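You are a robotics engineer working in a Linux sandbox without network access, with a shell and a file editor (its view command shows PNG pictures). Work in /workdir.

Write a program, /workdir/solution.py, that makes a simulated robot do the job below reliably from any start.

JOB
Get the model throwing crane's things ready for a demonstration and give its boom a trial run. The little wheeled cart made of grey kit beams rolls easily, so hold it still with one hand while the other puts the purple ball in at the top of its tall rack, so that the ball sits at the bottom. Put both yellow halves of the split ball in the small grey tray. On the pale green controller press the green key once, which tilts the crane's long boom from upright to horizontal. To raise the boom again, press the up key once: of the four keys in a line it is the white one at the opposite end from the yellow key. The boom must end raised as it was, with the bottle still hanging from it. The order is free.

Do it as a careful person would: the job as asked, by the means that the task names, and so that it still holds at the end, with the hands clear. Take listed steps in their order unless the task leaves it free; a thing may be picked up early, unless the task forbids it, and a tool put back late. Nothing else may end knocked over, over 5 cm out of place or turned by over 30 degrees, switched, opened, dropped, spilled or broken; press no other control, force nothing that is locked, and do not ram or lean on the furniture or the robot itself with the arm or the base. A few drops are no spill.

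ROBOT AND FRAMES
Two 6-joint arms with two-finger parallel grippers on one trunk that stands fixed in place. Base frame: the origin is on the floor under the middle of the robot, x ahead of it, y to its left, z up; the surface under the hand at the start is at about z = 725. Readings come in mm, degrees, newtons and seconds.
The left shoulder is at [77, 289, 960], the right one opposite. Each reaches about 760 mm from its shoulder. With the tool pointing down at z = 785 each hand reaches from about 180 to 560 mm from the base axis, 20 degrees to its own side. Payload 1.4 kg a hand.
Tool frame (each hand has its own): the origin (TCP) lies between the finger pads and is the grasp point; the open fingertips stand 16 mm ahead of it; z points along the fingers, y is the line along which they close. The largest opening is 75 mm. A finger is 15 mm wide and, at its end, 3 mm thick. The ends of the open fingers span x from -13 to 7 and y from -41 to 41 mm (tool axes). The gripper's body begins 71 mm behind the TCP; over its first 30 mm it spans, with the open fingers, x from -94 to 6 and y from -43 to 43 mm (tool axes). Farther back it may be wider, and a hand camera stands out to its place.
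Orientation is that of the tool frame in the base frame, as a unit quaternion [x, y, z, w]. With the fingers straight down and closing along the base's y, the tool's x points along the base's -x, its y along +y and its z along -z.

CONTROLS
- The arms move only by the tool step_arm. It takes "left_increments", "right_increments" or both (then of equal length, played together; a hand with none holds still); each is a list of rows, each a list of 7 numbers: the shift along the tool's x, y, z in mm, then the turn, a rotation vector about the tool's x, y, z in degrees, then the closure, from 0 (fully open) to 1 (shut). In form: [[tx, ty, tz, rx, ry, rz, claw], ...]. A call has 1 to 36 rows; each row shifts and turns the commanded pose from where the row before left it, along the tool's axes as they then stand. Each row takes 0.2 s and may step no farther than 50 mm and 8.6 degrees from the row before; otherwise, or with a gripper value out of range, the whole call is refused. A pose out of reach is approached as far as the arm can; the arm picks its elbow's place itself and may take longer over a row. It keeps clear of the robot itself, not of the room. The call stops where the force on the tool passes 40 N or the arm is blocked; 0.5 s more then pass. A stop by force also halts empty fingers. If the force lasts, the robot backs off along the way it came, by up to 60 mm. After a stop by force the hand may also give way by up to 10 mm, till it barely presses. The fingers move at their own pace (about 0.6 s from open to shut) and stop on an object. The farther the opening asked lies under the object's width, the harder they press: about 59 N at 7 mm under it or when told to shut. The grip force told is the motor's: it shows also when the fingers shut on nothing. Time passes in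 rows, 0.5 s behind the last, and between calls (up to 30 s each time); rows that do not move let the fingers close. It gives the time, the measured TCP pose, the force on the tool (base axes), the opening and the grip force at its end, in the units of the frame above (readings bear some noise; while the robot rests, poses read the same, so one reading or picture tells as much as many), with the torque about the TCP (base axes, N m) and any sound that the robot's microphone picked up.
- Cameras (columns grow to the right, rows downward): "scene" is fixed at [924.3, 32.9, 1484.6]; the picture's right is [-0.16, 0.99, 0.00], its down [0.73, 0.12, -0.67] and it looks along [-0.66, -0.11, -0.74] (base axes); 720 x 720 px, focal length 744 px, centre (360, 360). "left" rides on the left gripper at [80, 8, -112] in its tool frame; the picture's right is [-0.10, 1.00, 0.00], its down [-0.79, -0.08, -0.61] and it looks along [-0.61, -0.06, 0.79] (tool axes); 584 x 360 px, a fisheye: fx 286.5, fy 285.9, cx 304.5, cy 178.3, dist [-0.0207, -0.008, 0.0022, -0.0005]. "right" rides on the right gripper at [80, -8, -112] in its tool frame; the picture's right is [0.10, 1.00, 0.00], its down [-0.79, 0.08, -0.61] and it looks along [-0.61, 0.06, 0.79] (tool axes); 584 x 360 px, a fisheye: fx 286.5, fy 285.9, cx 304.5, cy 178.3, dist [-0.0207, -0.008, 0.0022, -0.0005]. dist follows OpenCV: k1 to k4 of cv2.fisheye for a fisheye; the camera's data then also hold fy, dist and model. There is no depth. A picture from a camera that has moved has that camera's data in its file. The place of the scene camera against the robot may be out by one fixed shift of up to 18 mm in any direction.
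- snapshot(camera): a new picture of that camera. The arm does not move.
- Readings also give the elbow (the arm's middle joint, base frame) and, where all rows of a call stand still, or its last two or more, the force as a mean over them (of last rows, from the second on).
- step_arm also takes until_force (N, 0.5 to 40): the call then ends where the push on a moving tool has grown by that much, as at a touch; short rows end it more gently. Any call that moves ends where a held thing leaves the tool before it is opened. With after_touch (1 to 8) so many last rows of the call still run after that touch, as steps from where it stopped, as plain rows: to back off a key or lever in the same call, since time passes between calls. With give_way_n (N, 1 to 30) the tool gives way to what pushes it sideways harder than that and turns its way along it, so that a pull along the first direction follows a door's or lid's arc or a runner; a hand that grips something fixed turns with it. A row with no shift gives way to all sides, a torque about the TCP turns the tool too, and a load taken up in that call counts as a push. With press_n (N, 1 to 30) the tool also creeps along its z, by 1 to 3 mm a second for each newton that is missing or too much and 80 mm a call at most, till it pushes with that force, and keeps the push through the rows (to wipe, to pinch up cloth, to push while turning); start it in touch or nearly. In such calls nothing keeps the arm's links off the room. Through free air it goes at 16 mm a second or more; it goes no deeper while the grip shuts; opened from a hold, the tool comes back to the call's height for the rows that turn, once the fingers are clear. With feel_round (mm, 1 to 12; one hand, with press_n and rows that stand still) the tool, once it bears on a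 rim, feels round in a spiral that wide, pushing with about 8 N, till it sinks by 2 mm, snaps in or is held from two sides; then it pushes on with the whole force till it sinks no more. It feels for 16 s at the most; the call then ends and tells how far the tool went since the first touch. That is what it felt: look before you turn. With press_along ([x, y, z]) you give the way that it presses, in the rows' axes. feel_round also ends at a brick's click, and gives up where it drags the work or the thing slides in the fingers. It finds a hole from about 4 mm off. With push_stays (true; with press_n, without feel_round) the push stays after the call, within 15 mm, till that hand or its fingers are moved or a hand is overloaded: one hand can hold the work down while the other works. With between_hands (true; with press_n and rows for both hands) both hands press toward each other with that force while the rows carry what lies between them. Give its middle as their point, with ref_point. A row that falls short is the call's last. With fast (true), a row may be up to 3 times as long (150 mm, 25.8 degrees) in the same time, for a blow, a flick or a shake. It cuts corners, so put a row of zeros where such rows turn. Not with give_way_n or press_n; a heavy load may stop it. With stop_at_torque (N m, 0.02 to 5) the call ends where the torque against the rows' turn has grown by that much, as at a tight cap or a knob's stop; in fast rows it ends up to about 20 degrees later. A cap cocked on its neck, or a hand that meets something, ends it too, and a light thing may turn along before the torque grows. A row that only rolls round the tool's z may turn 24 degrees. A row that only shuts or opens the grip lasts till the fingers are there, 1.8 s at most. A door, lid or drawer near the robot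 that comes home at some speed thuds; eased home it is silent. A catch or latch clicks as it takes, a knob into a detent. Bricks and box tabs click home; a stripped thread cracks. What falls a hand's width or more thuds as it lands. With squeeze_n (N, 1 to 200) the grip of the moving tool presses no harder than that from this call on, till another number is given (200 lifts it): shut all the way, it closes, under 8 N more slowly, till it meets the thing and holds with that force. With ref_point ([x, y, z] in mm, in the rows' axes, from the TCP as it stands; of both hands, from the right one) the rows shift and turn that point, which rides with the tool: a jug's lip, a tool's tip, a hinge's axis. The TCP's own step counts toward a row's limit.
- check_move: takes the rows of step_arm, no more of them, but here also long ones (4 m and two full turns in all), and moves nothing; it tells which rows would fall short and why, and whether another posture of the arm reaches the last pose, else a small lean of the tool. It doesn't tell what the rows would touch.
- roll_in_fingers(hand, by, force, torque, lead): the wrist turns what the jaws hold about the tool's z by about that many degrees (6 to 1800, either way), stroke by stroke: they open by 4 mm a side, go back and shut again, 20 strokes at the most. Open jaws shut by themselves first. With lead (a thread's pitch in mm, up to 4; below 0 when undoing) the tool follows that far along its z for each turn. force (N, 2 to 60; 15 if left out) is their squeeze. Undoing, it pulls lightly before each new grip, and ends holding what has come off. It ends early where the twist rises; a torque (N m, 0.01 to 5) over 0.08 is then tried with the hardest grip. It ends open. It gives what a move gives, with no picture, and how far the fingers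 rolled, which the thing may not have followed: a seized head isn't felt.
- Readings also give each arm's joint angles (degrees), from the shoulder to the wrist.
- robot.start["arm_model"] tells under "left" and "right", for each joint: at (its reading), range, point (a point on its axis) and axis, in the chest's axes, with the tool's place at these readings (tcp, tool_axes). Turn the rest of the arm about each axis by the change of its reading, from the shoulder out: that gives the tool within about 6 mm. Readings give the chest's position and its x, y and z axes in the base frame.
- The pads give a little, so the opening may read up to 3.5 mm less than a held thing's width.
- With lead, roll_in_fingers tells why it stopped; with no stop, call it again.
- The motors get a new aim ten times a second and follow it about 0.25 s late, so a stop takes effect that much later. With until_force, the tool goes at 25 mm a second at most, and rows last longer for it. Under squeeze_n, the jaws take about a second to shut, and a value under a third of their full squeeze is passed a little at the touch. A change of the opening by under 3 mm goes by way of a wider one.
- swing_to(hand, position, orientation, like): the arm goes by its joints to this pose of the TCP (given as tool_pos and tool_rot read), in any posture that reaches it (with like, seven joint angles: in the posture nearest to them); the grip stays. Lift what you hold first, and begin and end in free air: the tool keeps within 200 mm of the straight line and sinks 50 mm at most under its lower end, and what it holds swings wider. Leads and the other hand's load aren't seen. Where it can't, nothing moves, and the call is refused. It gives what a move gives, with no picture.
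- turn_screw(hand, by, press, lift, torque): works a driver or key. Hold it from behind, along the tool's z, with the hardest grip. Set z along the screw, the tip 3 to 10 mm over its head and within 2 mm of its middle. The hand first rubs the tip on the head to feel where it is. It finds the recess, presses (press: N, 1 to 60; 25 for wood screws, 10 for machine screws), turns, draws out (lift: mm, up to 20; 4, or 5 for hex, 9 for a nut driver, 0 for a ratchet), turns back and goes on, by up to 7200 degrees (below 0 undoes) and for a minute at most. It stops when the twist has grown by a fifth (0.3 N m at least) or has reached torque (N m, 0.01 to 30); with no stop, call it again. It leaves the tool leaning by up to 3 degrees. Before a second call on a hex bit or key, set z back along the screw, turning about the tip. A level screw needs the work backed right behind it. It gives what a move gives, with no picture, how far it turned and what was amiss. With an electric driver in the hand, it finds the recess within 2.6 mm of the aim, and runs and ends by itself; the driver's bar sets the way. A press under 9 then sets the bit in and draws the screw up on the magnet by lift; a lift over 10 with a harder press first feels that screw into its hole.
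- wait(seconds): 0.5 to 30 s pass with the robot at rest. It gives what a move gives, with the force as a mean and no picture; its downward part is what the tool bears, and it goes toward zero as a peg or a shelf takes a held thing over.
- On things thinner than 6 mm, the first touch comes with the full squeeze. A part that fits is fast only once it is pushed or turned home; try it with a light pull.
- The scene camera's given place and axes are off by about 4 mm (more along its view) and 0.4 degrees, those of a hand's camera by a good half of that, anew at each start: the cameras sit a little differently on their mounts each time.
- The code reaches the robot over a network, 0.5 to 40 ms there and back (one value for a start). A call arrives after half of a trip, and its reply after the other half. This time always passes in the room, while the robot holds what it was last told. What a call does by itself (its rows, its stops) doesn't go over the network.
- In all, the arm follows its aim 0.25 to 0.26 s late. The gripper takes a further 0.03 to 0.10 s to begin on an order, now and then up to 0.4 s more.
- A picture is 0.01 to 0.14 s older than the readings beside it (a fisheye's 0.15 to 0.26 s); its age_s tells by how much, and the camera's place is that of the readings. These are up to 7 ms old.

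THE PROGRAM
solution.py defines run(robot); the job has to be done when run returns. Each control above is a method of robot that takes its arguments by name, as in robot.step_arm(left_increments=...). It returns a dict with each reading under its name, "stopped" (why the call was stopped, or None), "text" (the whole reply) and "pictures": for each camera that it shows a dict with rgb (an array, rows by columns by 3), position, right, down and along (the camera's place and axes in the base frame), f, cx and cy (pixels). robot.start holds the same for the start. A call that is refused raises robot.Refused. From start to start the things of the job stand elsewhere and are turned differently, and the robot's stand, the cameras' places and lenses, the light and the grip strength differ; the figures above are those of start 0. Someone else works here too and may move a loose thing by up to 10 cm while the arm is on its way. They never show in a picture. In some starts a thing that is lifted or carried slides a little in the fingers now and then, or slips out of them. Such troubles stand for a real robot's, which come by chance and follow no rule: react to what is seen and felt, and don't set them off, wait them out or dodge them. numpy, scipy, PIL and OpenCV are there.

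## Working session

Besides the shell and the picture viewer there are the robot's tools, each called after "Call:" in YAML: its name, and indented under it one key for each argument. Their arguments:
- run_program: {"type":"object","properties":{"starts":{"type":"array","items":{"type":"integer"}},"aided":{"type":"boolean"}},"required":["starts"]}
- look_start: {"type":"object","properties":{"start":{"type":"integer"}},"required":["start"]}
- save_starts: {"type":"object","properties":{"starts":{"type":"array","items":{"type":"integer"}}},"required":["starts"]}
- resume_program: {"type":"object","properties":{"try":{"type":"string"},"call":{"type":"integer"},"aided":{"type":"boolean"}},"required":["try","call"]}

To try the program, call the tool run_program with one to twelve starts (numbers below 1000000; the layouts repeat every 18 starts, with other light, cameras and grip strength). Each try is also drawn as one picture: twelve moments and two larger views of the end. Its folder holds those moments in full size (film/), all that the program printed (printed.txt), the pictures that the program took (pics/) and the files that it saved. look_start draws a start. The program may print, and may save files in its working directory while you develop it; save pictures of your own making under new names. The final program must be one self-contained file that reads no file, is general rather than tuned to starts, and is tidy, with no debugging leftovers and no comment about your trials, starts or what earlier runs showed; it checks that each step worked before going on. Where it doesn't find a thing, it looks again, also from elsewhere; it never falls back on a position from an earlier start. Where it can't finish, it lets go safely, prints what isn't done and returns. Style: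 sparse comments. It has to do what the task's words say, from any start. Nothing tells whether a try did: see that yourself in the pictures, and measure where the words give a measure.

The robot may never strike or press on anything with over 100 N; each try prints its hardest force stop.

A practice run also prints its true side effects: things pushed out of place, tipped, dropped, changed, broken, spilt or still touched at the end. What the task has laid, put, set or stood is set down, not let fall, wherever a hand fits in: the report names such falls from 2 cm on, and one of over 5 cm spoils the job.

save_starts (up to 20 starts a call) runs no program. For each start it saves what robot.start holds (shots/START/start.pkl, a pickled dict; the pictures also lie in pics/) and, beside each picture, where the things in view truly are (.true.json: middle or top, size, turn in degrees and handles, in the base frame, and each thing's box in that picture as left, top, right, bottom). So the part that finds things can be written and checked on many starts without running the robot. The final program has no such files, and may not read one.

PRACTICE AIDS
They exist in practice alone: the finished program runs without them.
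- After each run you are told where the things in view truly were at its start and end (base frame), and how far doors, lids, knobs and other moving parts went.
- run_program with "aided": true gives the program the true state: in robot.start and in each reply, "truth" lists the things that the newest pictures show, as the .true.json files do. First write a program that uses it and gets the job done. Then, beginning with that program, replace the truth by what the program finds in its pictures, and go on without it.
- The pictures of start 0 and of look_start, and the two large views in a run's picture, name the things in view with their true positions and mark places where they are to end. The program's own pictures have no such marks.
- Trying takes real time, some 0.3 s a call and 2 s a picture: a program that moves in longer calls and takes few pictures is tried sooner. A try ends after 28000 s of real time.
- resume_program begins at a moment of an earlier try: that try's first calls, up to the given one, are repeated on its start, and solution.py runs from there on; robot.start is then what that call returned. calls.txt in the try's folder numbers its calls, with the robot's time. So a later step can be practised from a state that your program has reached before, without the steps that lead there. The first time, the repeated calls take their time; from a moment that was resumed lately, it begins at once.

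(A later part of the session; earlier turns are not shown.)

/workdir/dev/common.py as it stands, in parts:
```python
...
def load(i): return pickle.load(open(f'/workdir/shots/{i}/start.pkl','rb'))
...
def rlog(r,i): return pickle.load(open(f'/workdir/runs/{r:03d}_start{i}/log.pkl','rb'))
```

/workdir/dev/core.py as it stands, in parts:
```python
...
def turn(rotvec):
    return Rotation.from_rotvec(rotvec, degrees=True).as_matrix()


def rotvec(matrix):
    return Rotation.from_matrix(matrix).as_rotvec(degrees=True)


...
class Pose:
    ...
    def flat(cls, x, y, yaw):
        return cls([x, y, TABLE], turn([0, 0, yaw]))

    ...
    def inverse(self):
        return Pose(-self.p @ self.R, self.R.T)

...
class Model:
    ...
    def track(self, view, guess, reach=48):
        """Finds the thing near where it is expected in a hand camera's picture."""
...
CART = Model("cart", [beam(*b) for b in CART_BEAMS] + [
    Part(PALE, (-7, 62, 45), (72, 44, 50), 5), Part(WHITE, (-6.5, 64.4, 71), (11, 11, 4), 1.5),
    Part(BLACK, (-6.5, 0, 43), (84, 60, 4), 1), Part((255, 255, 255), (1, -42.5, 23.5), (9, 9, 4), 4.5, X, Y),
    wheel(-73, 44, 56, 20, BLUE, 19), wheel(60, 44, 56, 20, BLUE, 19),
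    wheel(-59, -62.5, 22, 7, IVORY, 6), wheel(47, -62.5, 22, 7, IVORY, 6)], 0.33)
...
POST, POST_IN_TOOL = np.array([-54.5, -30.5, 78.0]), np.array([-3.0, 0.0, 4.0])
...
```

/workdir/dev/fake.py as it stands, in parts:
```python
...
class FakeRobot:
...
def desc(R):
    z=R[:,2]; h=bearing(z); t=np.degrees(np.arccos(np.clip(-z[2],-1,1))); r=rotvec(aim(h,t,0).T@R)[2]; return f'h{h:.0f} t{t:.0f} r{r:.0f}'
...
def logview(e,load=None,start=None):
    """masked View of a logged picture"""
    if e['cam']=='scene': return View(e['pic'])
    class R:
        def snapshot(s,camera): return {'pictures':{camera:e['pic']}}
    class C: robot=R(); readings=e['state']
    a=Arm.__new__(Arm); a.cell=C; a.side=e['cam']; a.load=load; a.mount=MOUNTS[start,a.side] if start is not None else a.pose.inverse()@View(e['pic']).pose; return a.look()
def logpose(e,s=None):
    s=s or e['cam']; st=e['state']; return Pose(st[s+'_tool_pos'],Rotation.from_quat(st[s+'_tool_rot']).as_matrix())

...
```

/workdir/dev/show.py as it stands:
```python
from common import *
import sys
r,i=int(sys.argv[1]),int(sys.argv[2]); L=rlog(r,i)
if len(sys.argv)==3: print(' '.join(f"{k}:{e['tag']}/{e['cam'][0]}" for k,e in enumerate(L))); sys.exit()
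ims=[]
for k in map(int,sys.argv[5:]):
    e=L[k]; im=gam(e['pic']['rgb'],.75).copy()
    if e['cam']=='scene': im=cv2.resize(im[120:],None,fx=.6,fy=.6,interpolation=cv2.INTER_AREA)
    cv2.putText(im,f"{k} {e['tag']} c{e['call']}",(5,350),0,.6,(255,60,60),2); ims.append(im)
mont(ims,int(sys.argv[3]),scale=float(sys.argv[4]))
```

View /workdir/dev/a.png

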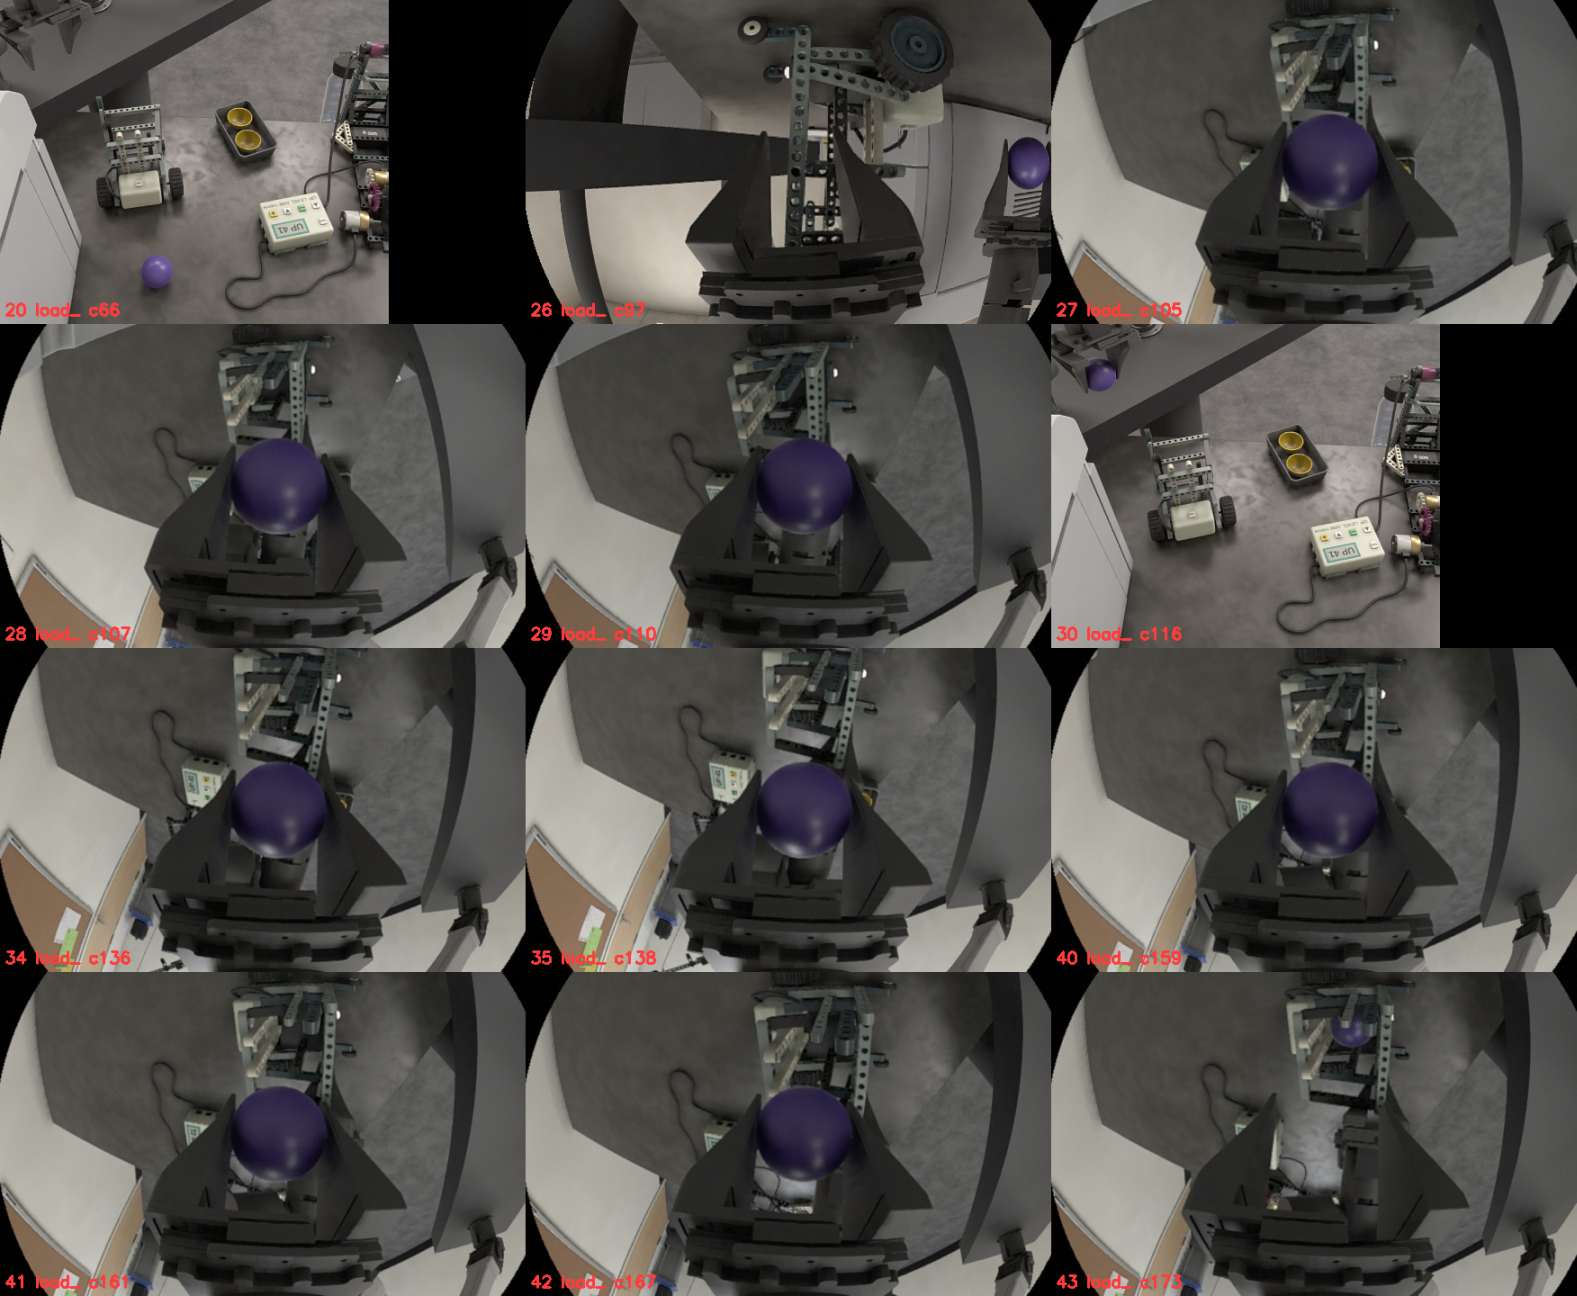

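```bash
cd /workdir/dev; cat > tr.py <<'E'
from common import *
import sys
r=int(sys.argv[1]); name=sys.argv[2]
for i in map(int,sys.argv[3:]):
    L=rlog(r,i); last=None; out=[]
    for k,e in enumerate(L):
        for t in e['truth'] or []:
            if t['name']==name:
                c=np.r_[t['centre'],t['yaw']]
                if last is None or np.abs(c-last).max()>0.9: out.append(f"{k}{e['cam'][0]}(c{e['call']}) {c if last is None else c-last}"); last=c
    print(i,' | '.join(out))
E
python tr.py 21 "ball cart" 25 2 12 28 47 22 26; python tr.py 21 "scrap tray" 25 2 12 28 47 22 26 31;  grep -h "cart" ../runs/021_start{2,12,28,47,22,26}/out.txt | grep sight | cut -c1-100
```

```text
25 0s(c1) [ 341. -168.  834. -122.] | 27r(c105) [ 12. -11.   2.   4.] | 30s(c116) [-1.  1. -2.  0.] | 34r(c136) [ 9. -9.  1.  5.] | 36s(c143) [ 0.  0. -1.  0.] | 40r(c159) [ 6. -5.  2.  4.] | 42r(c167) [-1.  0.  0.  0.] | 44s(c178) [-6.  2. -2.  0.]
2 0s(c1) [ 424. -144.  834. -105.] | 22r(c96) [ 2. -2.  0.  2.] | 25s(c112) [ 4. -2.  0.  1.]
12 0s(c1) [ 355.  -54.  834. -126.] | 31r(c107) [ 1. -1.  0. -1.] | 33r(c119) [1. 0. 0. 0.]
28 0s(c1) [ 396. -152.  834. -114.] | 23r(c89) [-5.  0.  0.  2.]
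47 0s(c1) [ 424. -144.  834. -105.] | 22r(c91) [ 4. -2.  0.  1.] | 24r(c104) [1. 0. 0. 0.]
22 0s(c1) [ 389. -108.  834. -105.] | 22r(c94) [-3. -4.  0.  6.] | 23r(c98) [ 0.  0.  0. -1.]
26 0s(c1) [ 389. -108.  834. -105.] | 22r(c84) [ 5. -3.  1.  2.] | 25s(c97) [ 0. -1. -1.  0.]
25 0s(c1) [404.  61. 742. -21.] | 9r(c34) [-4.  0.  0.  1.]
2 0s(c1) [ 467.   42.  742. -135.] | 6l(c26) [-4.  1.  0. -2.]
12 0s(c1) [450. 158. 742. -54.] | 21l(c77) [-1.  1.  0.  0.]
28 0s(c1) [440.  96. 742. 138.] | 14l(c52) [-3.  2.  0.  0.]
47 0s(c1) [ 467.   42.  742. -135.] | 6l(c30) [-3.  1.  0. -1.]
22 0s(c1) [461.  93. 742. -43.] | 13l(c49) [-2.  0.  0.  1.]
26 0s(c1) [441.  93. 742. 123.] | 13l(c51) [-2.  1.  0.  0.]
31 0s(c1) [437.  91. 742. 164.] | 12l(c43) [2. 1. 0. 1.] | 22l(c81) [-3.  6.  0. -1.]
     sight cart 0.52 [-0.9 -0.7 -0.1] [-0.2  1.2 -1.2]
     sight cart 0.53 [0.7 0.4 0.2] [-0.1  0.5 -0.6]
     sight cart 0.5 [-0.4 -0.2  0.2] [-0.5  0.4 -0.6]
     sight cart 0.68 [ 5.1 -3.2  0.8] [-2.   1.5  4.4]
     sight cart 0.61 [ 6.  -3.3 -0.1] [-1.9  1.6  4.6]
     sight cart 0.5 [  5.9   2.3 -13.2] [ 1.5  4.2 -0. ]
     sight cart 0.53 [  7.1   1.6 -13.3] [ 1.3  3.9 -0.2]
     sight cart 0.5 [  6.9  -0.4 -12.8] [ 1.4  3.8 -0.2]
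     sight cart 0.45 [  7.5  -1.  -12.4] [1.1 3.8 0.1]
     sight cart 0.7 [ 0.9 -0.2  1.3] [ 0.7  2.8 -0.7]
     sight cart 0.65 [ 2.2 -0.8  0.9] [ 0.7  2.7 -0.7]
     sight cart 0.5 [-3.   4.3  2. ] [0.6 3.2 0.6]
     sight cart 0.5 [-1.2  5.7  2. ] [0.7 3.  0.7]
     sight cart 0.5 [-2.2  5.6  2. ] [0.4 2.9 0.3]
     sight cart 0.64 [-1.9  7.7  2.4] [2.1 0.5 1.1]
     sight cart 0.66 [-2.9  6.5  2.2] [2.1 0.6 1. ]
     sight cart 0.57 [ 2.3  7.1 -2.1] [ 0.4  0.2 -2.6]
     sight cart 0.55 [ 3.3  8.4 -1.9] [ 0.5 -0.6 -1.6]
     sight cart 0.52 [ 2.3  8.1 -1.6] [ 0.1 -1.  -1.6]
     sight cart 0.67 [ 4.4  0.1 -1.7] [-1.6  4.6  3.1]
     sight cart 0.58 [ 6.7  0.7 -2.6] [-1.4  4.4  3.1]
     sight cart 0.51 [-2.9 -0.  10.7] [-3.6  3.   0.3]
     sight cart 0.51 [-1.4  1.1  9.4] [-2.8  3.6 -0.4]
     sight cart 0.5 [-2.2  2.5  8.2] [-3.2  2.8 -0.3]
     sight cart 0.65 [ 0.  -7.   1.1] [-2.8  1.3  5.7]
     sight cart 0.63 [ 1.1 -7.   1.1] [-2.7  1.4  5.5]
     sight cart 0.55 [0.2 3.1 1.2] [-0.1 -1.2 -1.9]
     sight cart 0.55 [0.2 3.1 2.2] [-0.2 -1.7 -1. ]
     sight cart 0.51 [-1.5  2.1  2.7] [-0.5 -1.9 -0.9]
     sight cart 0.64 [5.6 7.2 3. ] [ 1.8  3.9 -0.6]
     sight cart 0.67 [6.8 6.1 2.4] [ 1.9  4.4 -0.4]
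```

```bash
cd /workdir/dev; cat calls.py; python calls.py 21 25 left 88 112 | cut -c1-200; cat > t40.py <<'E'
from fake import *
L=rlog(21,25)
for k in (24,25,26):
    e=L[k]; v=logview(e,None,25); t=[t for t in e['truth'] if t['name']=='ball cart'][0]
    g=Pose.flat(*t['centre'][:2],t['yaw'])@Pose([6.5,-8.4,0])
    p,m=CART.track(v,g); tool=logpose(e); print(k,round(m,2),tool.inverse()(p(POST)),desc(tool.R),p.yaw, rotvec(p.R@g.R.T))
C=pickle.load(open('/workdir/runs/021_start25/calls.pkl','rb'))
for n in range(96,112):
    r=C[n][2]
    if 'left_tool_pos' in r:
        tool=Pose(r['left_tool_pos'],Rotation.from_quat(r['left_tool_rot']).as_matrix()); print(n+1,tool.inverse()(p(POST)),r['left_gripper_width'],r['left_force'])
E
python t40.py
```

```text
import sys; sys.path.insert(0,'/workdir/dev')
from fake import *
r,i,side=sys.argv[1],int(sys.argv[2]),sys.argv[3]; a,b=int(sys.argv[4]),int(sys.argv[5])
C=pickle.load(open(f'/workdir/runs/{int(r):03d}_start{i}/calls.pkl','rb'))
s=load(i%18); cmd=Pose(s[side+'_tool_pos'],Rotation.from_quat(s[side+'_tool_rot']).as_matrix())
for n,(name,kw,r) in enumerate(C,1):
    if name=='snapshot': continue
    rows=kw.get(side+'_increments',[])
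    for row in rows: cmd=cmd@Pose(row[:3],turn(row[3:6]))
    P=Pose(r[side+'_tool_pos'],Rotation.from_quat(r[side+'_tool_rot']).as_matrix())
    if a<=n<=b: print(n,name[:4],len(rows),r['clock'],'cmd',cmd.p,'err',P.p-cmd.p,rotvec(P.R@cmd.R.T),'q',np.array(r[side+'_joint angles']),'F',r[side+'_force'],[l for l in r['text'].split('\n') if not l.startswith(('left_','right_','chest','clock','left j','right j'))])
88 step 4 267.9 cmd [ 358.5 -104.8  836.3] err [-3.6 21.9  1.1] [-0.2 -0.5 -0. ] q [ 39.2  46.7   0.   80.3  43.1  35.7 -78.6] F [0.9, 0.9, 0.3] []
89 step 4 269.2 cmd [ 359.9 -104.7  839.2] err [-5.5 22.8 -1.9] [-0.1 -0.3  0.1] q [ 39.2  46.6   0.   80.3  43.5  35.6 -78.6] F [-2.6, 1.6, 0.5] []
90 step 4 270.5 cmd [ 361.8 -105.5  842.3] err [-5.7 22.5 -0.8] [-0.1 -0.3  0.1] q [ 39.2  46.6   0.   79.3  44.5  35.6 -78.6] F [-4.5, 2.4, -0.6] []
92 step 6 273.4 cmd [ 351.5 -121.7  828.5] err [-3.5 21.2  4. ] [-0.8 -0.6 -0.2] q [ 41.4  47.5   0.   80.3  39.   35.7 -75. ] F [0.4, 1.0, 2.4] []
93 step 4 274.7 cmd [ 349.3 -120.4  823.6] err [-3.8 21.6  2.1] [-0.6 -0.4 -0.2] q [ 41.4  47.7   0.   81.7  37.6  35.7 -74.9] F [1.4, 0.4, 1.3] []
94 step 4 276.0 cmd [ 349.6 -120.8  825.6] err [-4.3 22.1  0.1] [-0.7 -0.4 -0.1] q [ 41.4  47.7   0.   81.7  37.6  35.7 -74.9] F [-2.4, 1.5, 0.1] []
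95 step 4 277.4 cmd [ 350.1 -121.3  827.6] err [-5.9 23.8 -2.2] [-0.2  0.  -0.1] q [ 41.4  47.7   0.   81.7  38.1  35.7 -74.9] F [-4.6, 2.2, 0.2] []
96 step 4 278.7 cmd [ 351.8 -123.   829.9] err [-6.6 23.4 -0.7] [-0.5 -0.1 -0.2] q [ 41.5  47.7   0.   80.8  38.7  35.7 -74.8] F [-2.9, 3.0, 1.0] []
98 step 6 281.6 cmd [ 338.9 -140.4  813.4] err [-0.3 22.1  6.6] [-1.  -0.7  0.1] q [ 43.7  48.9   0.   81.3  32.9  36.2 -70.6] F [1.8, 1.9, 2.4] []
99 step 4 282.9 cmd [ 332.7 -139.2  806. ] err [-3.  22.8  1.2] [-0.5 -0.3 -0. ] q [ 44.3  49.    0.   84.4  29.7  36.5 -69.8] F [2.6, 0.4, 1.9] []
100 step 4 284.2 cmd [ 335.4 -139.9  811.4] err [-6.7 24.9 -3.3] [-0.   0.1  0.1] q [ 44.3  48.9   0.   84.1  30.7  36.5 -69.9] F [-2.8, 2.8, -0.8] []
101 step 4 285.5 cmd [ 339.1 -141.9  815.9] err [-8.5 26.6 -4.6] [0.5 0.4 0.3] q [ 44.3  49.2   0.   82.6  32.6  36.9 -69.9] F [-5.0, 4.3, -0.1] []
102 step 4 286.9 cmd [ 340.9 -143.7  817.2] err [-8.7 27.3 -5.7] [0.8 0.6 0.1] q [ 44.3  49.7   0.   81.3  33.7  36.9 -69.9] F [-5.0, 3.4, -0.7] []
103 step 3 289.6 cmd [ 340.9 -143.7  817.2] err [-1.6 20.4 -0.2] [-1.  -1.2 -0. ] q [ 44.2  49.7   0.   80.5  32.2  36.7 -70.4] F [1.1, 0.5, 1.1] []
104 step 0 299.2 cmd [ 340.9 -143.7  817.2] err [-1.5 20.3 -0. ] [-1.1 -1.2 -0.2] q [ 44.2  49.7   0.   80.5  32.2  36.7 -70.4] F [-0.1, 1.4, 0.1] []
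106 step 0 305.5 cmd [ 340.9 -143.7  817.2] err [-1.5 20.3 -0. ] [-1.  -1.2 -0. ] q [ 44.2  49.7   0.   80.5  32.2  36.7 -70.4] F [0.2, 0.5, 0.0] []
108 step 0 311.5 cmd [ 340.9 -143.7  817.2] err [-1.5 20.3 -0. ] [-1.  -1.2 -0. ] q [ 44.2  49.7   0.   80.5  32.2  36.7 -70.4] F [0.5, 0.7, 0.7] []
109 step 0 312.8 cmd [ 340.9 -143.7  817.2] err [-1.5 20.3 -0. ] [-1.  -1.2 -0. ] q [ 44.2  49.7   0.   80.5  32.2  36.7 -70.3] F [0.6, 1.0, 0.1] []
111 step 0 319.5 cmd [ 340.9 -143.7  817.2] err [-1.5 20.3 -0. ] [-1.  -1.2 -0. ] q [ 44.2  49.7   0.   80.5  32.2  36.7 -70.3] F [-0.1, 1.2, 0.6] []
112 step 0 323.0 cmd [ 340.9 -143.7  817.2] err [-1.5 20.3 -0. ] [-1.  -1.2 -0. ] q [ 44.2  49.7   0.   80.5  32.2  36.7 -70.3] F [0.5, 1.3, 1.0] []
24 0.52 [-15.8   4.7  90.3] h-122 t54 r0 -124.46658497514045 [-4.2 -3.1 -2.4]
25 0.11 [-6.8 -9.7 33.4] h-122 t55 r0 -119.64367290349371 [-3.8  1.   2.4]
26 0.1 [-4.2 -8.3 11.7] h-122 t55 r0 -122.24067132668381 [-6.   3.3 -0.2]
98 [ -1.  -12.7  -9.6] 38.2 [1.8, 1.9, 2.4]
99 [ -9.5  -4.2 -19.4] 38.2 [2.6, 0.4, 1.9]
100 [ -9.   -2.8 -18.3] 38.2 [-2.8, 2.8, -0.8]
101 [ -6.7  -4.6 -15.9] 38.2 [-5.0, 4.3, -0.1]
102 [ -6.4  -6.7 -15.8] 38.2 [-5.0, 3.4, -0.7]
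103 [ -1.4 -15.9 -14.5] 12.0 [1.1, 0.5, 1.1]
104 [ -1.2 -16.1 -14.4] 12.0 [-0.1, 1.4, 0.1]
106 [ -1.2 -16.1 -14.5] 11.8 [0.2, 0.5, 0.0]
108 [ -1.2 -16.1 -14.5] 11.8 [0.5, 0.7, 0.7]
109 [ -1.2 -16.1 -14.5] 11.8 [0.6, 1.0, 0.1]
111 [ -1.2 -16.1 -14.5] 11.8 [-0.1, 1.2, 0.6]
112 [ -1.2 -16.1 -14.5] 11.8 [0.5, 1.3, 1.0]
```

```bash
cd /workdir/dev; cat > t41.py <<'E'
from fake import *
import sys
for i in (25,2,12,28,47,22,26):
    C=pickle.load(open(f'/workdir/runs/021_start{i}/calls.pkl','rb')); s=load(i)
    for side in ('left','right'):
        P=lambda r:Pose(r[side+'_tool_pos'],Rotation.from_quat(r[side+'_tool_rot']).as_matrix())
        cmd=P(s); last=s
        for n,(name,kw,r) in enumerate(C,1):
            if name=='snapshot': continue
            rows=kw.get(side+'_increments',[])
            for row in rows: cmd=cmd@Pose(row[:3],turn(row[3:6]))
            moving=any(any(row[:6]) for row in rows)
            d=P(r).p-P(last).p
            if not moving and (np.linalg.norm(d)>1.5 or (rows and rows[0][6]==1)): print(i,side[0],n,name[:4],len(rows),kw.get('squeeze_n'),'w',last[side+'_gripper_width'],r[side+'_gripper_width'],'lag',P(last).p-cmd.p,'moved',d,'F',last[side+'_force'])
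            last=r
E
python t41.py
```

```text
25 l 51 step 3 15 w 71.9 50.5 lag [ 1.8 -3.4  7. ] moved [-0.4  0.9 -2.5] F [-0.1, 0.3, 2.0]
25 l 67 step 0 None w 60.3 60.3 lag [ 1.5 -0.3  0.6] moved [-1.   0.8 -1.3] F [1.9, -1.6, 1.4]
25 l 103 step 3 10 w 38.2 12.0 lag [-3.1  5.4 -2.1] moved [ 7.1 -6.9  5.5] F [-5.0, 3.4, -0.7]
25 l 113 step 3 None w 11.8 37.6 lag [ 4.1 -1.6  3.6] moved [-1.1  1.3 -1.2] F [0.5, 1.3, 1.0]
25 l 134 step 3 10 w 37.6 11.7 lag [-2.2  4.1 -2.6] moved [ 6.7 -6.   6.1] F [-4.1, 3.1, -1.2]
25 l 140 step 3 None w 11.6 38.0 lag [ 4.8 -2.   3.7] moved [-1.7  1.1 -1. ] F [-1.5, 0.0, 0.6]
25 l 157 step 3 10 w 38.0 11.4 lag [ 6.3  3.9 -4.5] moved [ 0.4 -3.1  5.1] F [3.4, -0.1, -2.6]
25 l 175 step 3 None w 11.3 37.4 lag [6.2 1.  0.9] moved [-3.6  1.6 -0.9] F [2.9, -1.4, 0.4]
25 l 179 step 3 40 w 37.6 0.1 lag [ 1.7 -2.   1.3] moved [-1.2  1.5 -1.2] F [1.7, -1.3, 2.6]
25 l 192 wait 0 None w 0.1 0.1 lag [ -4.3   2.5 -12.8] moved [ 1.2 -0.5  2.8] F [-1.9, -0.6, -2.2]
25 l 196 step 3 40 w 0.1 0.1 lag [-2.8  2.1 -9.5] moved [1.2 0.4 2.4] F [-1.0, -0.1, -1.5]
25 r 24 step 3 15 w 72.1 49.0 lag [2.6 1.1 7.5] moved [-1.4 -0.6 -3.2] F [-0.4, -0.9, 2.3]
25 r 82 step 3 15 w 72.2 50.3 lag [2.4 3.3 3.6] moved [-1.8 -1.6 -1.4] F [-0.9, 0.5, 0.8]
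2 l 16 step 3 15 w 71.8 50.6 lag [-1.2 -0.4 -0.9] moved [ 0.1  0.1 -0.8] F [-2.6, 0.5, 0.1]
2 l 94 step 3 10 w 38.9 11.1 lag [7.8 2.8 7.3] moved [-1.5 -1.  -2.1] F [2.7, 1.8, 2.6]
2 l 109 step 3 None w 11.0 37.2 lag [6.6 1.4 5.1] moved [-1.3 -0.8 -0.3] F [-0.5, 2.7, 1.7]
2 l 113 step 3 40 w 37.3 0.0 lag [ 1.6 -2.3  1. ] moved [-1.   1.7 -0.6] F [1.9, -1.4, 1.8]
2 l 128 step 3 40 w 0.0 0.0 lag [ -2.6   2.  -11.9] moved [ 0.1 -0.8  2.9] F [4.2, -2.0, -1.6]
2 r 44 step 3 15 w 71.8 50.3 lag [1.1 1.1 0.2] moved [-1.7 -0.4  0.4] F [6.1, 3.7, 0.1]
2 r 72 step 3 15 w 72.2 50.6 lag [ 1.1 -0.5  4.7] moved [0.  0.3 0.1] F [-12.3, -3.2, 2.6]
12 l 42 step 3 15 w 72.0 48.8 lag [-0.3  2.4 -1.4] moved [ 0.1 -1.   1.2] F [-3.2, 1.9, -0.3]
12 l 68 step 3 15 w 71.8 50.9 lag [-1.9 -0.3  4.7] moved [ 3.8 -1.1 -0.3] F [-4.3, -0.1, 1.7]
12 l 94 step 3 None w 60.4 39.4 lag [ 3.3 -1.4  1.8] moved [-1.9 -0.5  0.1] F [1.0, -1.2, 1.0]
12 l 105 step 3 10 w 37.5 13.7 lag [-1.6  2.5  2.2] moved [ 2.  -1.4  0.1] F [-1.1, 2.4, 2.2]
12 l 125 step 3 40 w 39.7 0.0 lag [ 1.  -0.6 -2.1] moved [-1.3  0.9  0.7] F [-0.3, 0.7, -2.1]
12 l 143 step 3 40 w 0.0 0.0 lag [ -3.7   1.  -11.9] moved [0.1 0.  0.4] F [2.0, -0.7, -2.4]
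12 r 92 step 3 15 w 72.0 50.1 lag [1.7 4.7 6.6] moved [-0.5 -2.7 -3.3] F [-0.1, 0.4, 2.5]
12 r 116 step 3 None w 50.1 62.2 lag [-0.4  2.3  4.2] moved [-0.1 -0.8 -3.1] F [-0.7, 0.1, 1.7]
28 l 21 step 3 15 w 72.0 49.8 lag [ 2.8 -1.2  6. ] moved [ 0.5 -0.3 -1.8] F [0.5, -1.0, 1.3]
28 l 29 step 3 None w 49.8 59.5 lag [3.3 0.  8.1] moved [-0.1 -0.3 -1.7] F [1.2, -0.1, 2.0]
28 l 42 step 3 15 w 71.8 50.4 lag [0.3 1.4 4.3] moved [ 2.3 -1.6  1.1] F [-3.8, 4.1, 1.2]
28 l 87 step 3 10 w 38.5 11.4 lag [4.  2.  0.4] moved [-2.   0.2 -0.5] F [-0.3, 1.6, -0.5]
28 l 106 step 3 40 w 37.0 0.0 lag [ 2.  -4.2  1.3] moved [-1.1  1.4 -0.1] F [0.3, -1.1, 2.0]
28 l 121 step 3 40 w 0.0 0.0 lag [ -3.9   1.8 -13.9] moved [ 0.2 -0.1  0.3] F [1.9, -0.7, -2.4]
28 r 66 step 3 15 w 71.9 50.1 lag [1.7 3.9 9.1] moved [ 1.1 -1.2 -0.8] F [-3.9, -0.4, 3.8]
47 l 19 step 3 15 w 72.1 50.7 lag [ 2.8 -2.7  6. ] moved [-1.1  0.  -1.9] F [0.6, -0.3, 1.2]
47 l 89 step 3 10 w 39.1 11.6 lag [-0.3  1.3  3.9] moved [ 3.1 -1.7 -1.2] F [-3.0, 2.9, 1.5]
47 l 110 step 3 40 w 37.3 0.0 lag [ 0.8 -2.4  1. ] moved [-0.1  1.  -0.1] F [-0.6, 0.1, 0.7]
47 l 128 step 3 40 w 0.0 0.0 lag [-3.3 -2.9 -9. ] moved [0.2 0.6 1.5] F [5.0, -3.4, -1.4]
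47 r 45 step 3 15 w 72.0 50.7 lag [-0.4  1.5  4.9] moved [ 2.   0.4 -0.4] F [-5.6, -2.1, 0.4]
47 r 72 step 3 15 w 71.5 49.9 lag [0.6 0.4 5.6] moved [ 2.7  0.7 -0.4] F [-0.8, 0.7, 1.2]
22 l 12 step 3 15 w 72.0 48.6 lag [-0.5 -1.6  3.9] moved [ 1.  -0.9  0. ] F [-3.0, 0.0, 2.1]
22 l 35 step 3 15 w 71.8 50.0 lag [0.3 1.1 4.8] moved [ 1.1 -1.2 -0.7] F [-3.1, 2.9, 0.9]
22 l 92 step 3 10 w 37.9 11.4 lag [ 3.  -0.1  0.8] moved [-2.1  0.1  0.1] F [0.0, 0.0, 0.2]
22 l 110 step 3 40 w 37.1 0.1 lag [ 3.5 -0.7  0.6] moved [-1.5  1.4 -0.7] F [1.6, -0.2, 2.1]
22 l 125 step 3 40 w 0.1 0.1 lag [ -2.5   2.6 -14.5] moved [ 1.1 -0.7  3.6] F [0.0, 0.0, -1.7]
22 r 70 step 3 15 w 72.1 50.8 lag [3.  3.2 7.4] moved [-2.  -1.4 -1.6] F [0.7, 1.5, 3.0]
22 r 101 step 3 None w 50.3 62.1 lag [0.6 0.3 3.9] moved [-0.8 -0.3 -1.4] F [-0.5, -0.2, 1.0]
26 l 11 step 3 15 w 71.9 50.0 lag [ 0.1 -0.3  5.3] moved [ 1.8 -0.9 -0.4] F [-2.1, 0.7, 1.3]
26 l 41 step 3 15 w 71.9 50.8 lag [ 2.4 -0.1  4.5] moved [-0.4  0.4 -0.1] F [0.7, 0.2, 2.0]
26 l 49 step 3 None w 49.0 60.0 lag [ 1.4 -3.   5.4] moved [-0.4  0.9 -1.7] F [-0.2, 0.0, 1.5]
26 l 82 step 3 10 w 38.3 13.1 lag [-1.4  5.4 -1.7] moved [ 1.3 -0.2  0.8] F [-2.0, 3.2, -0.7]
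26 l 83 step 0 None w 13.1 11.5 lag [-0.1  5.2 -0.9] moved [ 2.2 -1.7  1.3] F [-2.0, 1.4, 0.7]
26 l 94 step 3 None w 11.6 37.8 lag [2.2 3.2 0.5] moved [-1.5  0.5 -0.2] F [-0.4, 1.3, 0.2]
26 l 98 step 3 40 w 37.8 0.0 lag [ 1.  -1.2  1.3] moved [-1.1  1.6 -0.5] F [1.8, -1.6, 2.2]
26 l 116 step 3 40 w 0.0 0.0 lag [-1.2 -2.6  8.2] moved [-0.3  1.7 -2.8] F [0.2, -0.8, 1.7]
26 r 65 step 3 15 w 71.9 50.7 lag [2.7 4.2 5.9] moved [-0.1 -1.6 -1.8] F [-1.6, 0.9, 1.5]
```

```bash
cd /workdir/dev; python show.py 21 31 | cut -c1-700; grep -n "survey" ../runs/021_start31/out.txt | head -24 | sed -e 's/array//g' -e "s/'controller.*'tray/'tray/" | cut -c1-250
```

```text
0:clear/s 1:clear/s 2:clear/l 3:clear/r 4:clear/l 5:clear/l 6:clear/l 7:clear/l 8:clear/l 9:clear/l 10:clear/l 11:clear/l 12:clear/l 13:clear/s 14:clear/s 15:clear/l 16:clear/l 17:clear/l 18:clear/l 19:clear/l 20:clear/l 21:clear/l 22:clear/l 23:clear/s 24:clear/s 25:clear/l 26:load_/s 27:load_/s 28:load_/l 29:load_/r 30:load_/l 31:load_/r 32:load_/s 33:load_/s 34:load_/l 35:load_/r 36:load_/l 37:load_/r 38:load_/s 39:load_/s 40:load_/l 41:load_/r 42:load_/l 43:load_/r 44:load_/s 45:load_/s 46:load_/l 47:load_/r 48:load_/l 49:load_/r 50:load_/s 51:load_/s 52:load_/l 53:load_/r 54:load_/l 55:load_/r 56:load_/s 57:load_/s 58:load_/l 59:load_/r 60:load_/l 61:load_/r 62:try_b/s 63:try_b/l 64:try
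2:   survey {'halves', 'tray'} {'cart': (([ 392.1, -181.3]), -134), 'controller': (([641.6,   0. ]), -119)} None False [] []
3:   survey {'halves', 'tray'} {'cart': (([ 392.1, -181.4]), -134), 'controller': (([641.6,  -0.1]), -119)} None False [] []
5:   survey {'halves'} {'cart': (([ 392.1, -181.4]), -134), 'tray': (([448.2,  55.1]), 167)} None False [(([492.8, 185.1, 765. ]), 1)] []
8:   survey set() {'cart': (([ 392.1, -181.4]), -134), 'tray': (([448.2,  55.1]), 167)} None False [(([499.5, 182.6, 752.9]), 1), (([495.8, -51.7, 755.5]), 1)] []
19:   survey {'tray'} {'cart': (([ 390.4, -158.1]), -134), 'tray': (([446.6,  78.4]), 167)} None False [(([497.7, -25. , 751. ]), 1)] [([-14.4, -24.9,  26. ])]
20:   survey {'tray'} {'cart': (([ 390.4, -158.1]), -134), 'tray': (([446.6,  78.4]), 167)} None False [(([497.7, -24.9, 751. ]), 1)] [([-14.4, -24.9,  26. ])]
22:   survey set() {'cart': (([ 390.4, -158.1]), -134), 'tray': (([439.7,  91.3]), 166)} None False [(([497.7, -24.9, 751. ]), 1)] [([-14.4, -24.9,  26. ])]
33:   survey {'tray'} {'cart': (([ 393.1, -162.7]), -134), 'tray': (([442.5,  86.8]), 166)} None False [] [([ 37.4, -10.8,  26.1]), ([-19.6, -18.6,  26. ])]
34:   survey {'tray'} {'cart': (([ 393.1, -162.7]), -134), 'tray': (([442.5,  86.8]), 166)} None False [] [([ 37.4, -10.7,  26.1]), ([-19.6, -18.7,  26. ])]
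36:   survey set() {'cart': (([ 393.1, -162.7]), -134), 'tray': (([275.9,  22.7]), 45)} None False [] [([ 37.4, -10.7,  26.1]), ([-19.6, -18.7,  26. ])]
38:   survey {'ball'} {'cart': (([ 393.1, -162.7]), -134), 'tray': (([275.9,  22.7]), 45)} None False [(([408.9, 106.2, 751.1]), 1), (([465.9, 100.2, 751. ]), 1)] []
39:   survey {'ball'} {'cart': (([ 393.1, -162.7]), -134), 'tray': (([275.9,  22.7]), 45)} None False [(([408.9, 106.2, 751.1]), 1), (([465.9, 100.2, 751. ]), 1)] []
41:   survey {'ball'} {'cart': (([ 393.1, -162.7]), -134), 'tray': (([275.9,  22.7]), 45)} None False [(([408.9, 106.2, 751.1]), 1), (([465.9, 100.2, 751. ]), 1)] []
43:   survey {'ball'} {'cart': (([ 393.1, -162.7]), -134), 'tray': (([275.9,  22.7]), 45)} None False [(([408.9, 106.2, 751.1]), 1), (([465.9, 100.2, 751. ]), 1)] []
45:   survey {'ball'} {'cart': (([ 393.1, -162.7]), -134), 'tray': (([275.9,  22.7]), 45)} None False [(([408.9, 106.2, 751.1]), 1), (([465.9, 100.2, 751. ]), 1)] []
47:   survey {'ball'} {'cart': (([ 393.1, -162.7]), -134), 'tray': (([275.9,  22.7]), 45)} None False [(([408.9, 106.2, 751.1]), 1), (([465.9, 100.2, 751. ]), 1)] []
50:   survey {'ball'} {'cart': (([ 393.2, -162.7]), -134), 'tray': (([275.9,  22.7]), 45)} None False [(([408.9, 106.2, 751.1]), 1), (([465.9, 100.2, 751. ]), 1)] []
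51:   survey {'ball'} {'cart': (([ 393.1, -162.7]), -134), 'tray': (([275.9,  22.7]), 45)} None False [(([408.9, 106.2, 751.1]), 1), (([465.9, 100.2, 751. ]), 1)] []
53:   survey {'ball'} {'cart': (([ 393.1, -162.7]), -134), 'tray': (([275.9,  22.7]), 45)} None False [(([408.9, 106.2, 751.1]), 1), (([465.9, 100.2, 751. ]), 1)] []
56:   survey {'ball'} {'cart': (([ 393.1, -162.7]), -134), 'tray': (([275.9,  22.7]), 45)} None False [(([408.9, 106.2, 751.1]), 1), (([465.9, 100.2, 751. ]), 1)] []
58:   survey {'ball'} {'cart': (([ 393.1, -162.7]), -134), 'tray': (([275.9,  22.7]), 45)} None False [(([408.9, 106.2, 751.1]), 1), (([465.9, 100.2, 751. ]), 1)] []
60:   survey {'ball'} {'cart': (([ 393.1, -162.7]), -134), 'tray': (([275.9,  22.7]), 45)} None False [(([408.9, 106.2, 751.1]), 1), (([465.9, 100.2, 751. ]), 1)] []
63:   survey {'ball'} {'cart': (([ 393.1, -162.7]), -134), 'tray': (([275.9,  22.7]), 45)} None False [(([408.9, 106.1, 751.1]), 1), (([465.9, 100.2, 751. ]), 1)] []
64:   survey {'ball'} {'cart': (([ 393.1, -162.7]), -134), 'tray': (([275.9,  22.7]), 45)} None False [(([408.8, 106.2, 751.1]), 1), (([465.9, 100.2, 751. ]), 1)] []
```

```bash
cd /workdir/dev; python show.py 21 31 3 0.9 0 2 3 15 22 23 25 28 29 30 31 27
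```

```text
(no output)
```

View /workdir/dev/a.png

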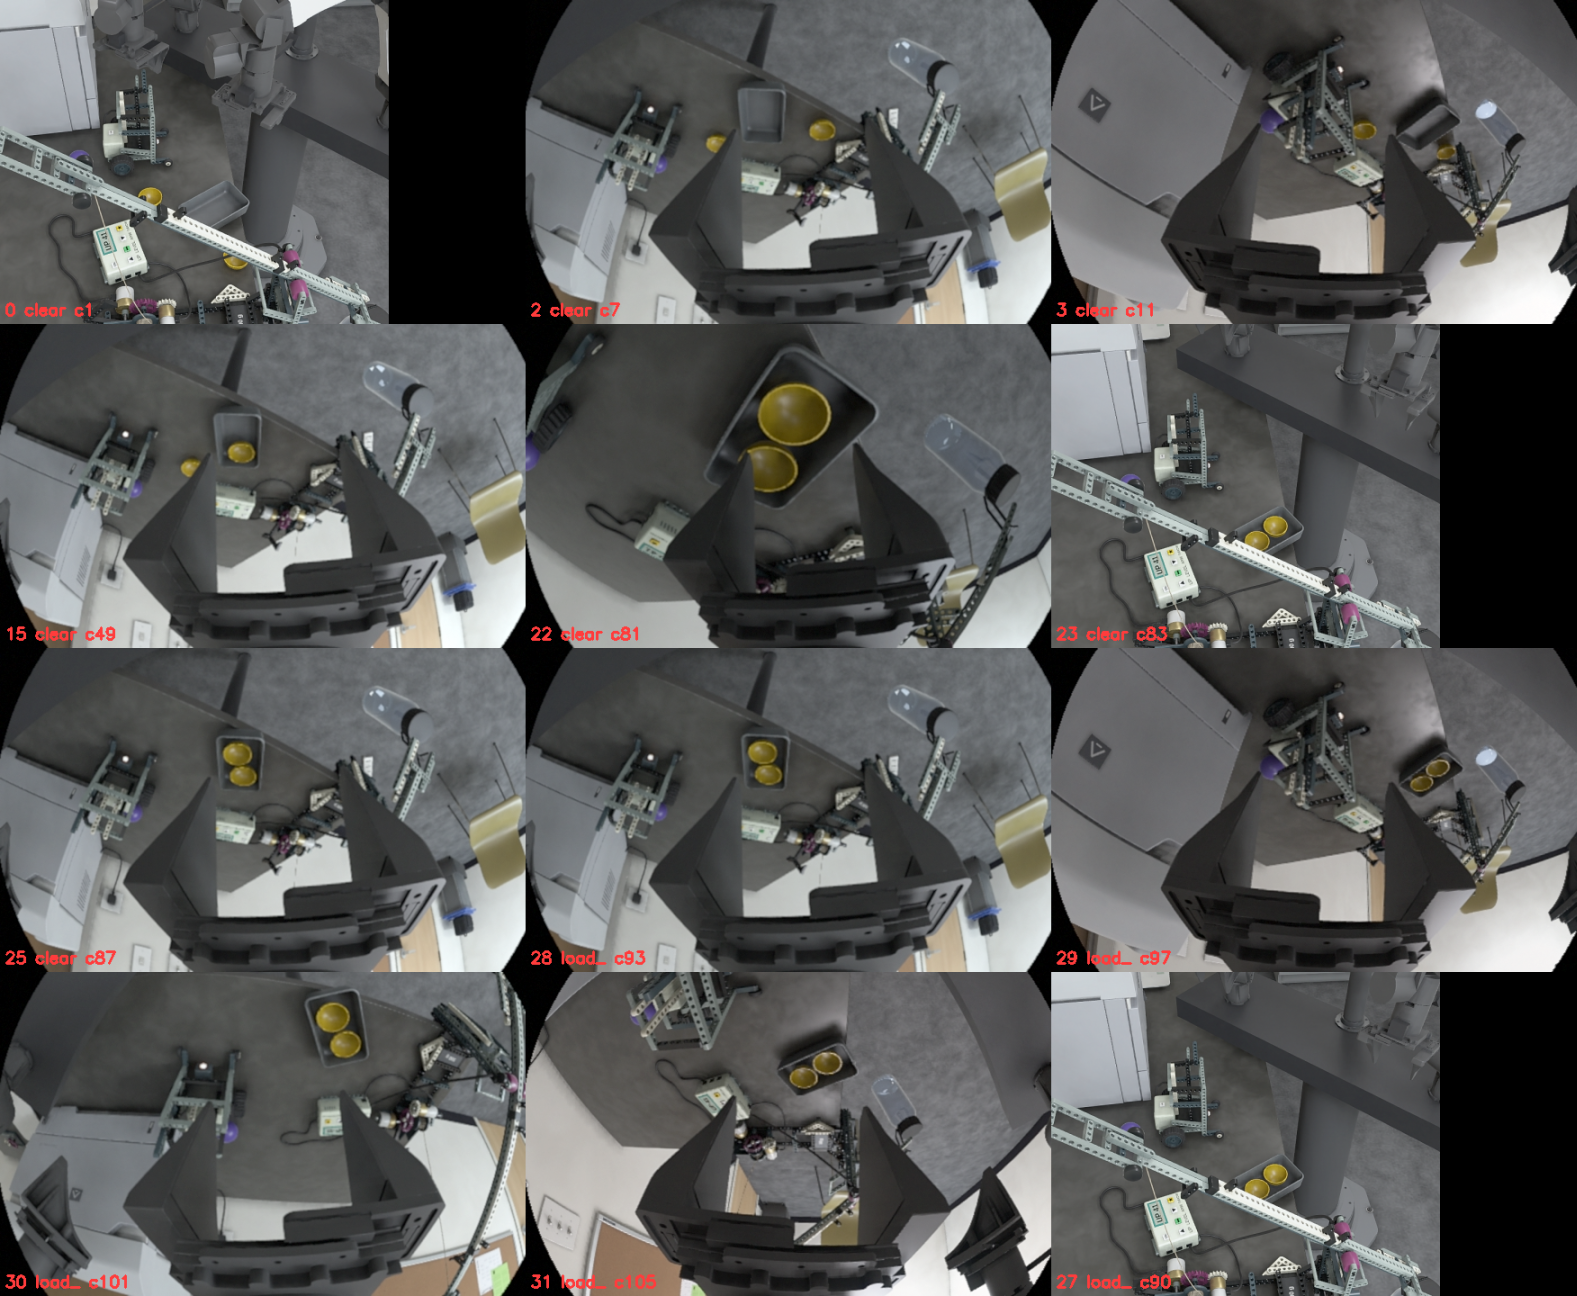

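```bash
cd /workdir/dev; head -24 ../runs/021_start12/out.txt | sed -e 's/array//g' -e "s/{'cart.*False//" | cut -c1-200; python tr.py 21 "plastic ball" 25 2 12 28 47 22 26 31 | cut -c1-300; cat > t42.py <<'E'
from common import *
import sys
r=int(sys.argv[1])
for i in map(int,sys.argv[2:]):
    L=rlog(r,i); last=None; out=[]
    for k,e in enumerate(L):
        if e['cam']=='scene':
            h=sorted([tuple(int(x) for x in t['centre']) for t in e['truth'] if t['name'].startswith('half')])
            if h!=last: out.append(f"{k}:{h}"); last=h
    print(i,*out)
E
python t42.py 21 25 2 12 28 47 22 26 31 | cut -c1-330
```

```text
== clear_halves 0 0.0
   survey set()  [(([503.5, 232.7, 751.2]), 1), (([494.7,  12.1, 751.2]), 1)] []
     sight half [ 4.3 31.4 -2.1]
clear_halves: the half is not where it was
== clear_halves 6 49.5
   survey set()  [(([503.5, 232.7, 751.2]), 1), (([494.7,  12.1, 751.2]), 1)] []
     sight half [ 3.6 31.5 -2.2]
     sight half [42.  85.8 -3. ]
clear_halves: the half is not where it was
== clear_halves 14 73.5
   survey set()  [(([503.5, 232.7, 751.2]), 1), (([531.8,  66.3, 751.2]), 1)] []
     sight half [ 2.7 28.8 -3.3]
clear_halves: the half is not where it was
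== clear_halves 19 94.2
   survey set()  [(([503.5, 232.7, 751.2]), 1), (([531.8,  66.3, 751.2]), 1)] []
     sight half [ 2.7 28.9 -3. ]
     sight half [ 4.1 30.8 -4.3]
     sight half [ 5.6 29.  -5.5]
     sight half [ 6.7 25.9 -5.8]
   gripped 48.8
     sight tray 0.76 [-0.4  2.9 -6.7] [ 3.1  2.8 -0.5]
     sight tray 0.69 [ 1.9  1.5 -6.8] [ 4.2  2.6 -1.1]
   stowed [([-29.1,  -0. ,  32.2])]
   survey set()  [(([511.2, 259.3, 751.2]), 1)] [([-32.6,   2.2,  26.2])]
25 0s(c1) [ 519. -266.  751.    3.] | 24l(c86) [-5. 24. 73.  0.] | 25l(c91) [0. 0. 1. 0.] | 26l(c97) [1. 1. 0. 0.] | 27r(c105) [-187.   64.  166.  137.] | 28r(c107) [-18.  -3.  37.   1.] | 29r(c110) [ -3.   5. -33.   0.] | 30s(c116) [-74. -56.  26. -53.] | 31l(c119) [ 0. -1. -1.  0.] | 34r(c136) [10
2 0s(c1) [ 590. -250.  751. -118.] | 19l(c76) [-12.  -2.  77.   0.] | 20l(c82) [0. 0. 1. 0.] | 21l(c88) [1. 0. 0. 0.] | 22r(c96) [-165.  101.  161.  -61.] | 23r(c99) [  0.  -1. -34.   0.] | 24r(c107) [   1.    0. -160.    0.] | 25s(c112) [ 2. -1.  0.  1.]
12 0s(c1) [ 496. -134.  751. -160.] | 27l(c96) [-10.  21.  71.   0.] | 28l(c98) [1. 1. 0. 0.] | 30l(c103) [0. 0. 1. 0.] | 31r(c107) [-142.   61.  166.   78.] | 32r(c113) [ -3.  -3. -37.   1.] | 33r(c119) [   2.    4. -156.   -5.]
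28 0s(c1) [ 543. -283.  751.  -32.] | 20l(c70) [-13.  35.  58.  -1.] | 21l(c75) [0. 1. 0. 0.] | 22l(c81) [1. 0. 1. 0.] | 23r(c89) [-147.   89.  179.  125.] | 24r(c92) [ -5.   5. -34.   1.] | 25r(c100) [   0.    0. -159.    0.]
47 0s(c1) [ 608. -310.  751.  127.] | 19l(c76) [-18.  34.  58.   0.] | 21l(c86) [0. 1. 1. 0.] | 22r(c91) [-180.  120.  186. -260.] | 23r(c95) [  1.   1. -38.   0.] | 24r(c104) [  12.    3. -162.   17.] | 25s(c109) [1. 0. 0. 0.]
22 0s(c1) [ 544. -268.  751. -145.] | 19l(c74) [-15.  35.  58.   0.] | 20l(c80) [0. 0. 1. 0.] | 21l(c86) [1. 1. 1. 0.] | 22r(c94) [-153.  118.  181.  113.] | 23r(c98) [ -3.  -6. -37.   1.] | 24r(c104) [   1.    1. -159.    0.]
26 0s(c1) [ 524. -243.  751.  120.] | 19l(c69) [-5. 22. 71.  0.] | 20l(c73) [1. 0. 0. 0.] | 21l(c76) [0. 1. 1. 0.] | 22r(c84) [-138.  100.  166. -246.] | 23r(c87) [  4.   7. -33.   0.] | 24r(c92) [   1.   -6. -159.    2.] | 25s(c97) [-4.  2. -1. -6.]
31 0s(c1) [ 530. -233.  751.   87.]
25 0:[(488, -107, 738), (515, 120, 738)] 10:[(369, 77, 742), (515, 120, 738)] 19:[(369, 77, 742), (424, 46, 742)]
2 0:[(537, -71, 738), (542, 152, 738)] 7:[(441, 26, 742), (537, -71, 738)] 14:[(440, 25, 742), (492, 62, 742)]
12 0:[(502, 35, 738), (511, 254, 738)] 5:[(511, 254, 738), (539, 89, 738)] 15:[(470, 132, 742), (511, 254, 738)] 22:[(424, 180, 742), (468, 133, 742)]
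28 0:[(506, 163, 738), (511, -62, 738)] 8:[(464, 79, 742), (511, -62, 738)] 15:[(415, 131, 742), (461, 81, 742)]
47 0:[(520, 147, 738), (537, -71, 738)] 7:[(441, 23, 742), (537, -71, 738)] 14:[(441, 23, 742), (491, 65, 742)]
22 0:[(502, -35, 738), (518, 191, 738)] 7:[(478, 67, 742), (502, -35, 738)] 14:[(423, 113, 742), (477, 67, 742)] 34:[(477, 67, 742)] 35:[(423, 113, 742), (477, 67, 742)]
26 0:[(498, -34, 738), (508, 175, 738)] 7:[(452, 69, 742), (498, -34, 738)] 14:[(424, 116, 742), (451, 70, 742)]
31 0:[(502, -35, 738), (504, 199, 738)] 13:[(472, 89, 742), (502, -35, 738)] 23:[(412, 99, 742), (470, 94, 742)]
```

Call:
save_starts:
  starts: [58,59,60,61,62,63,64,65,66,67,68,69,70,71,72,73,74,75,76,77]

```text
shots/58: start.pkl, pics/000_scene.true.json, pics/000_right.true.json, pics/000_left.true.json
shots/59: start.pkl, pics/000_scene.true.json, pics/000_right.true.json, pics/000_left.true.json
shots/60: start.pkl, pics/000_scene.true.json, pics/000_right.true.json, pics/000_left.true.json
shots/61: start.pkl, pics/000_scene.true.json, pics/000_right.true.json, pics/000_left.true.json
shots/62: start.pkl, pics/000_scene.true.json, pics/000_right.true.json, pics/000_left.true.json
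shots/63: start.pkl, pics/000_scene.true.json, pics/000_right.true.json, pics/000_left.true.json
shots/64: start.pkl, pics/000_scene.true.json, pics/000_right.true.json, pics/000_left.true.json
shots/65: start.pkl, pics/000_scene.true.json, pics/000_right.true.json, pics/000_left.true.json
shots/66: start.pkl, pics/000_scene.true.json, pics/000_right.true.json, pics/000_left.true.json
shots/67: start.pkl, pics/000_scene.true.json, pics/000_right.true.json, pics/000_left.true.json
shots/68: start.pkl, pics/000_scene.true.json, pics/000_right.true.json, pics/000_left.true.json
shots/69: start.pkl, pics/000_scene.true.json, pics/000_right.true.json, pics/000_left.true.json
shots/70: start.pkl, pics/000_scene.true.json, pics/000_right.true.json, pics/000_left.true.json
shots/71: start.pkl, pics/000_scene.true.json, pics/000_right.true.json, pics/000_left.true.json
shots/72: start.pkl, pics/000_scene.true.json, pics/000_right.true.json, pics/000_left.true.json
shots/73: start.pkl, pics/000_scene.true.json, pics/000_right.true.json, pics/000_left.true.json
shots/74: start.pkl, pics/000_scene.true.json, pics/000_right.true.json, pics/000_left.true.json
shots/75: start.pkl, pics/000_scene.true.json, pics/000_right.true.json, pics/000_left.true.json
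shots/76: start.pkl, pics/000_scene.true.json, pics/000_right.true.json, pics/000_left.true.json
shots/77: start.pkl, pics/000_scene.true.json, pics/000_right.true.json, pics/000_left.true.json
```

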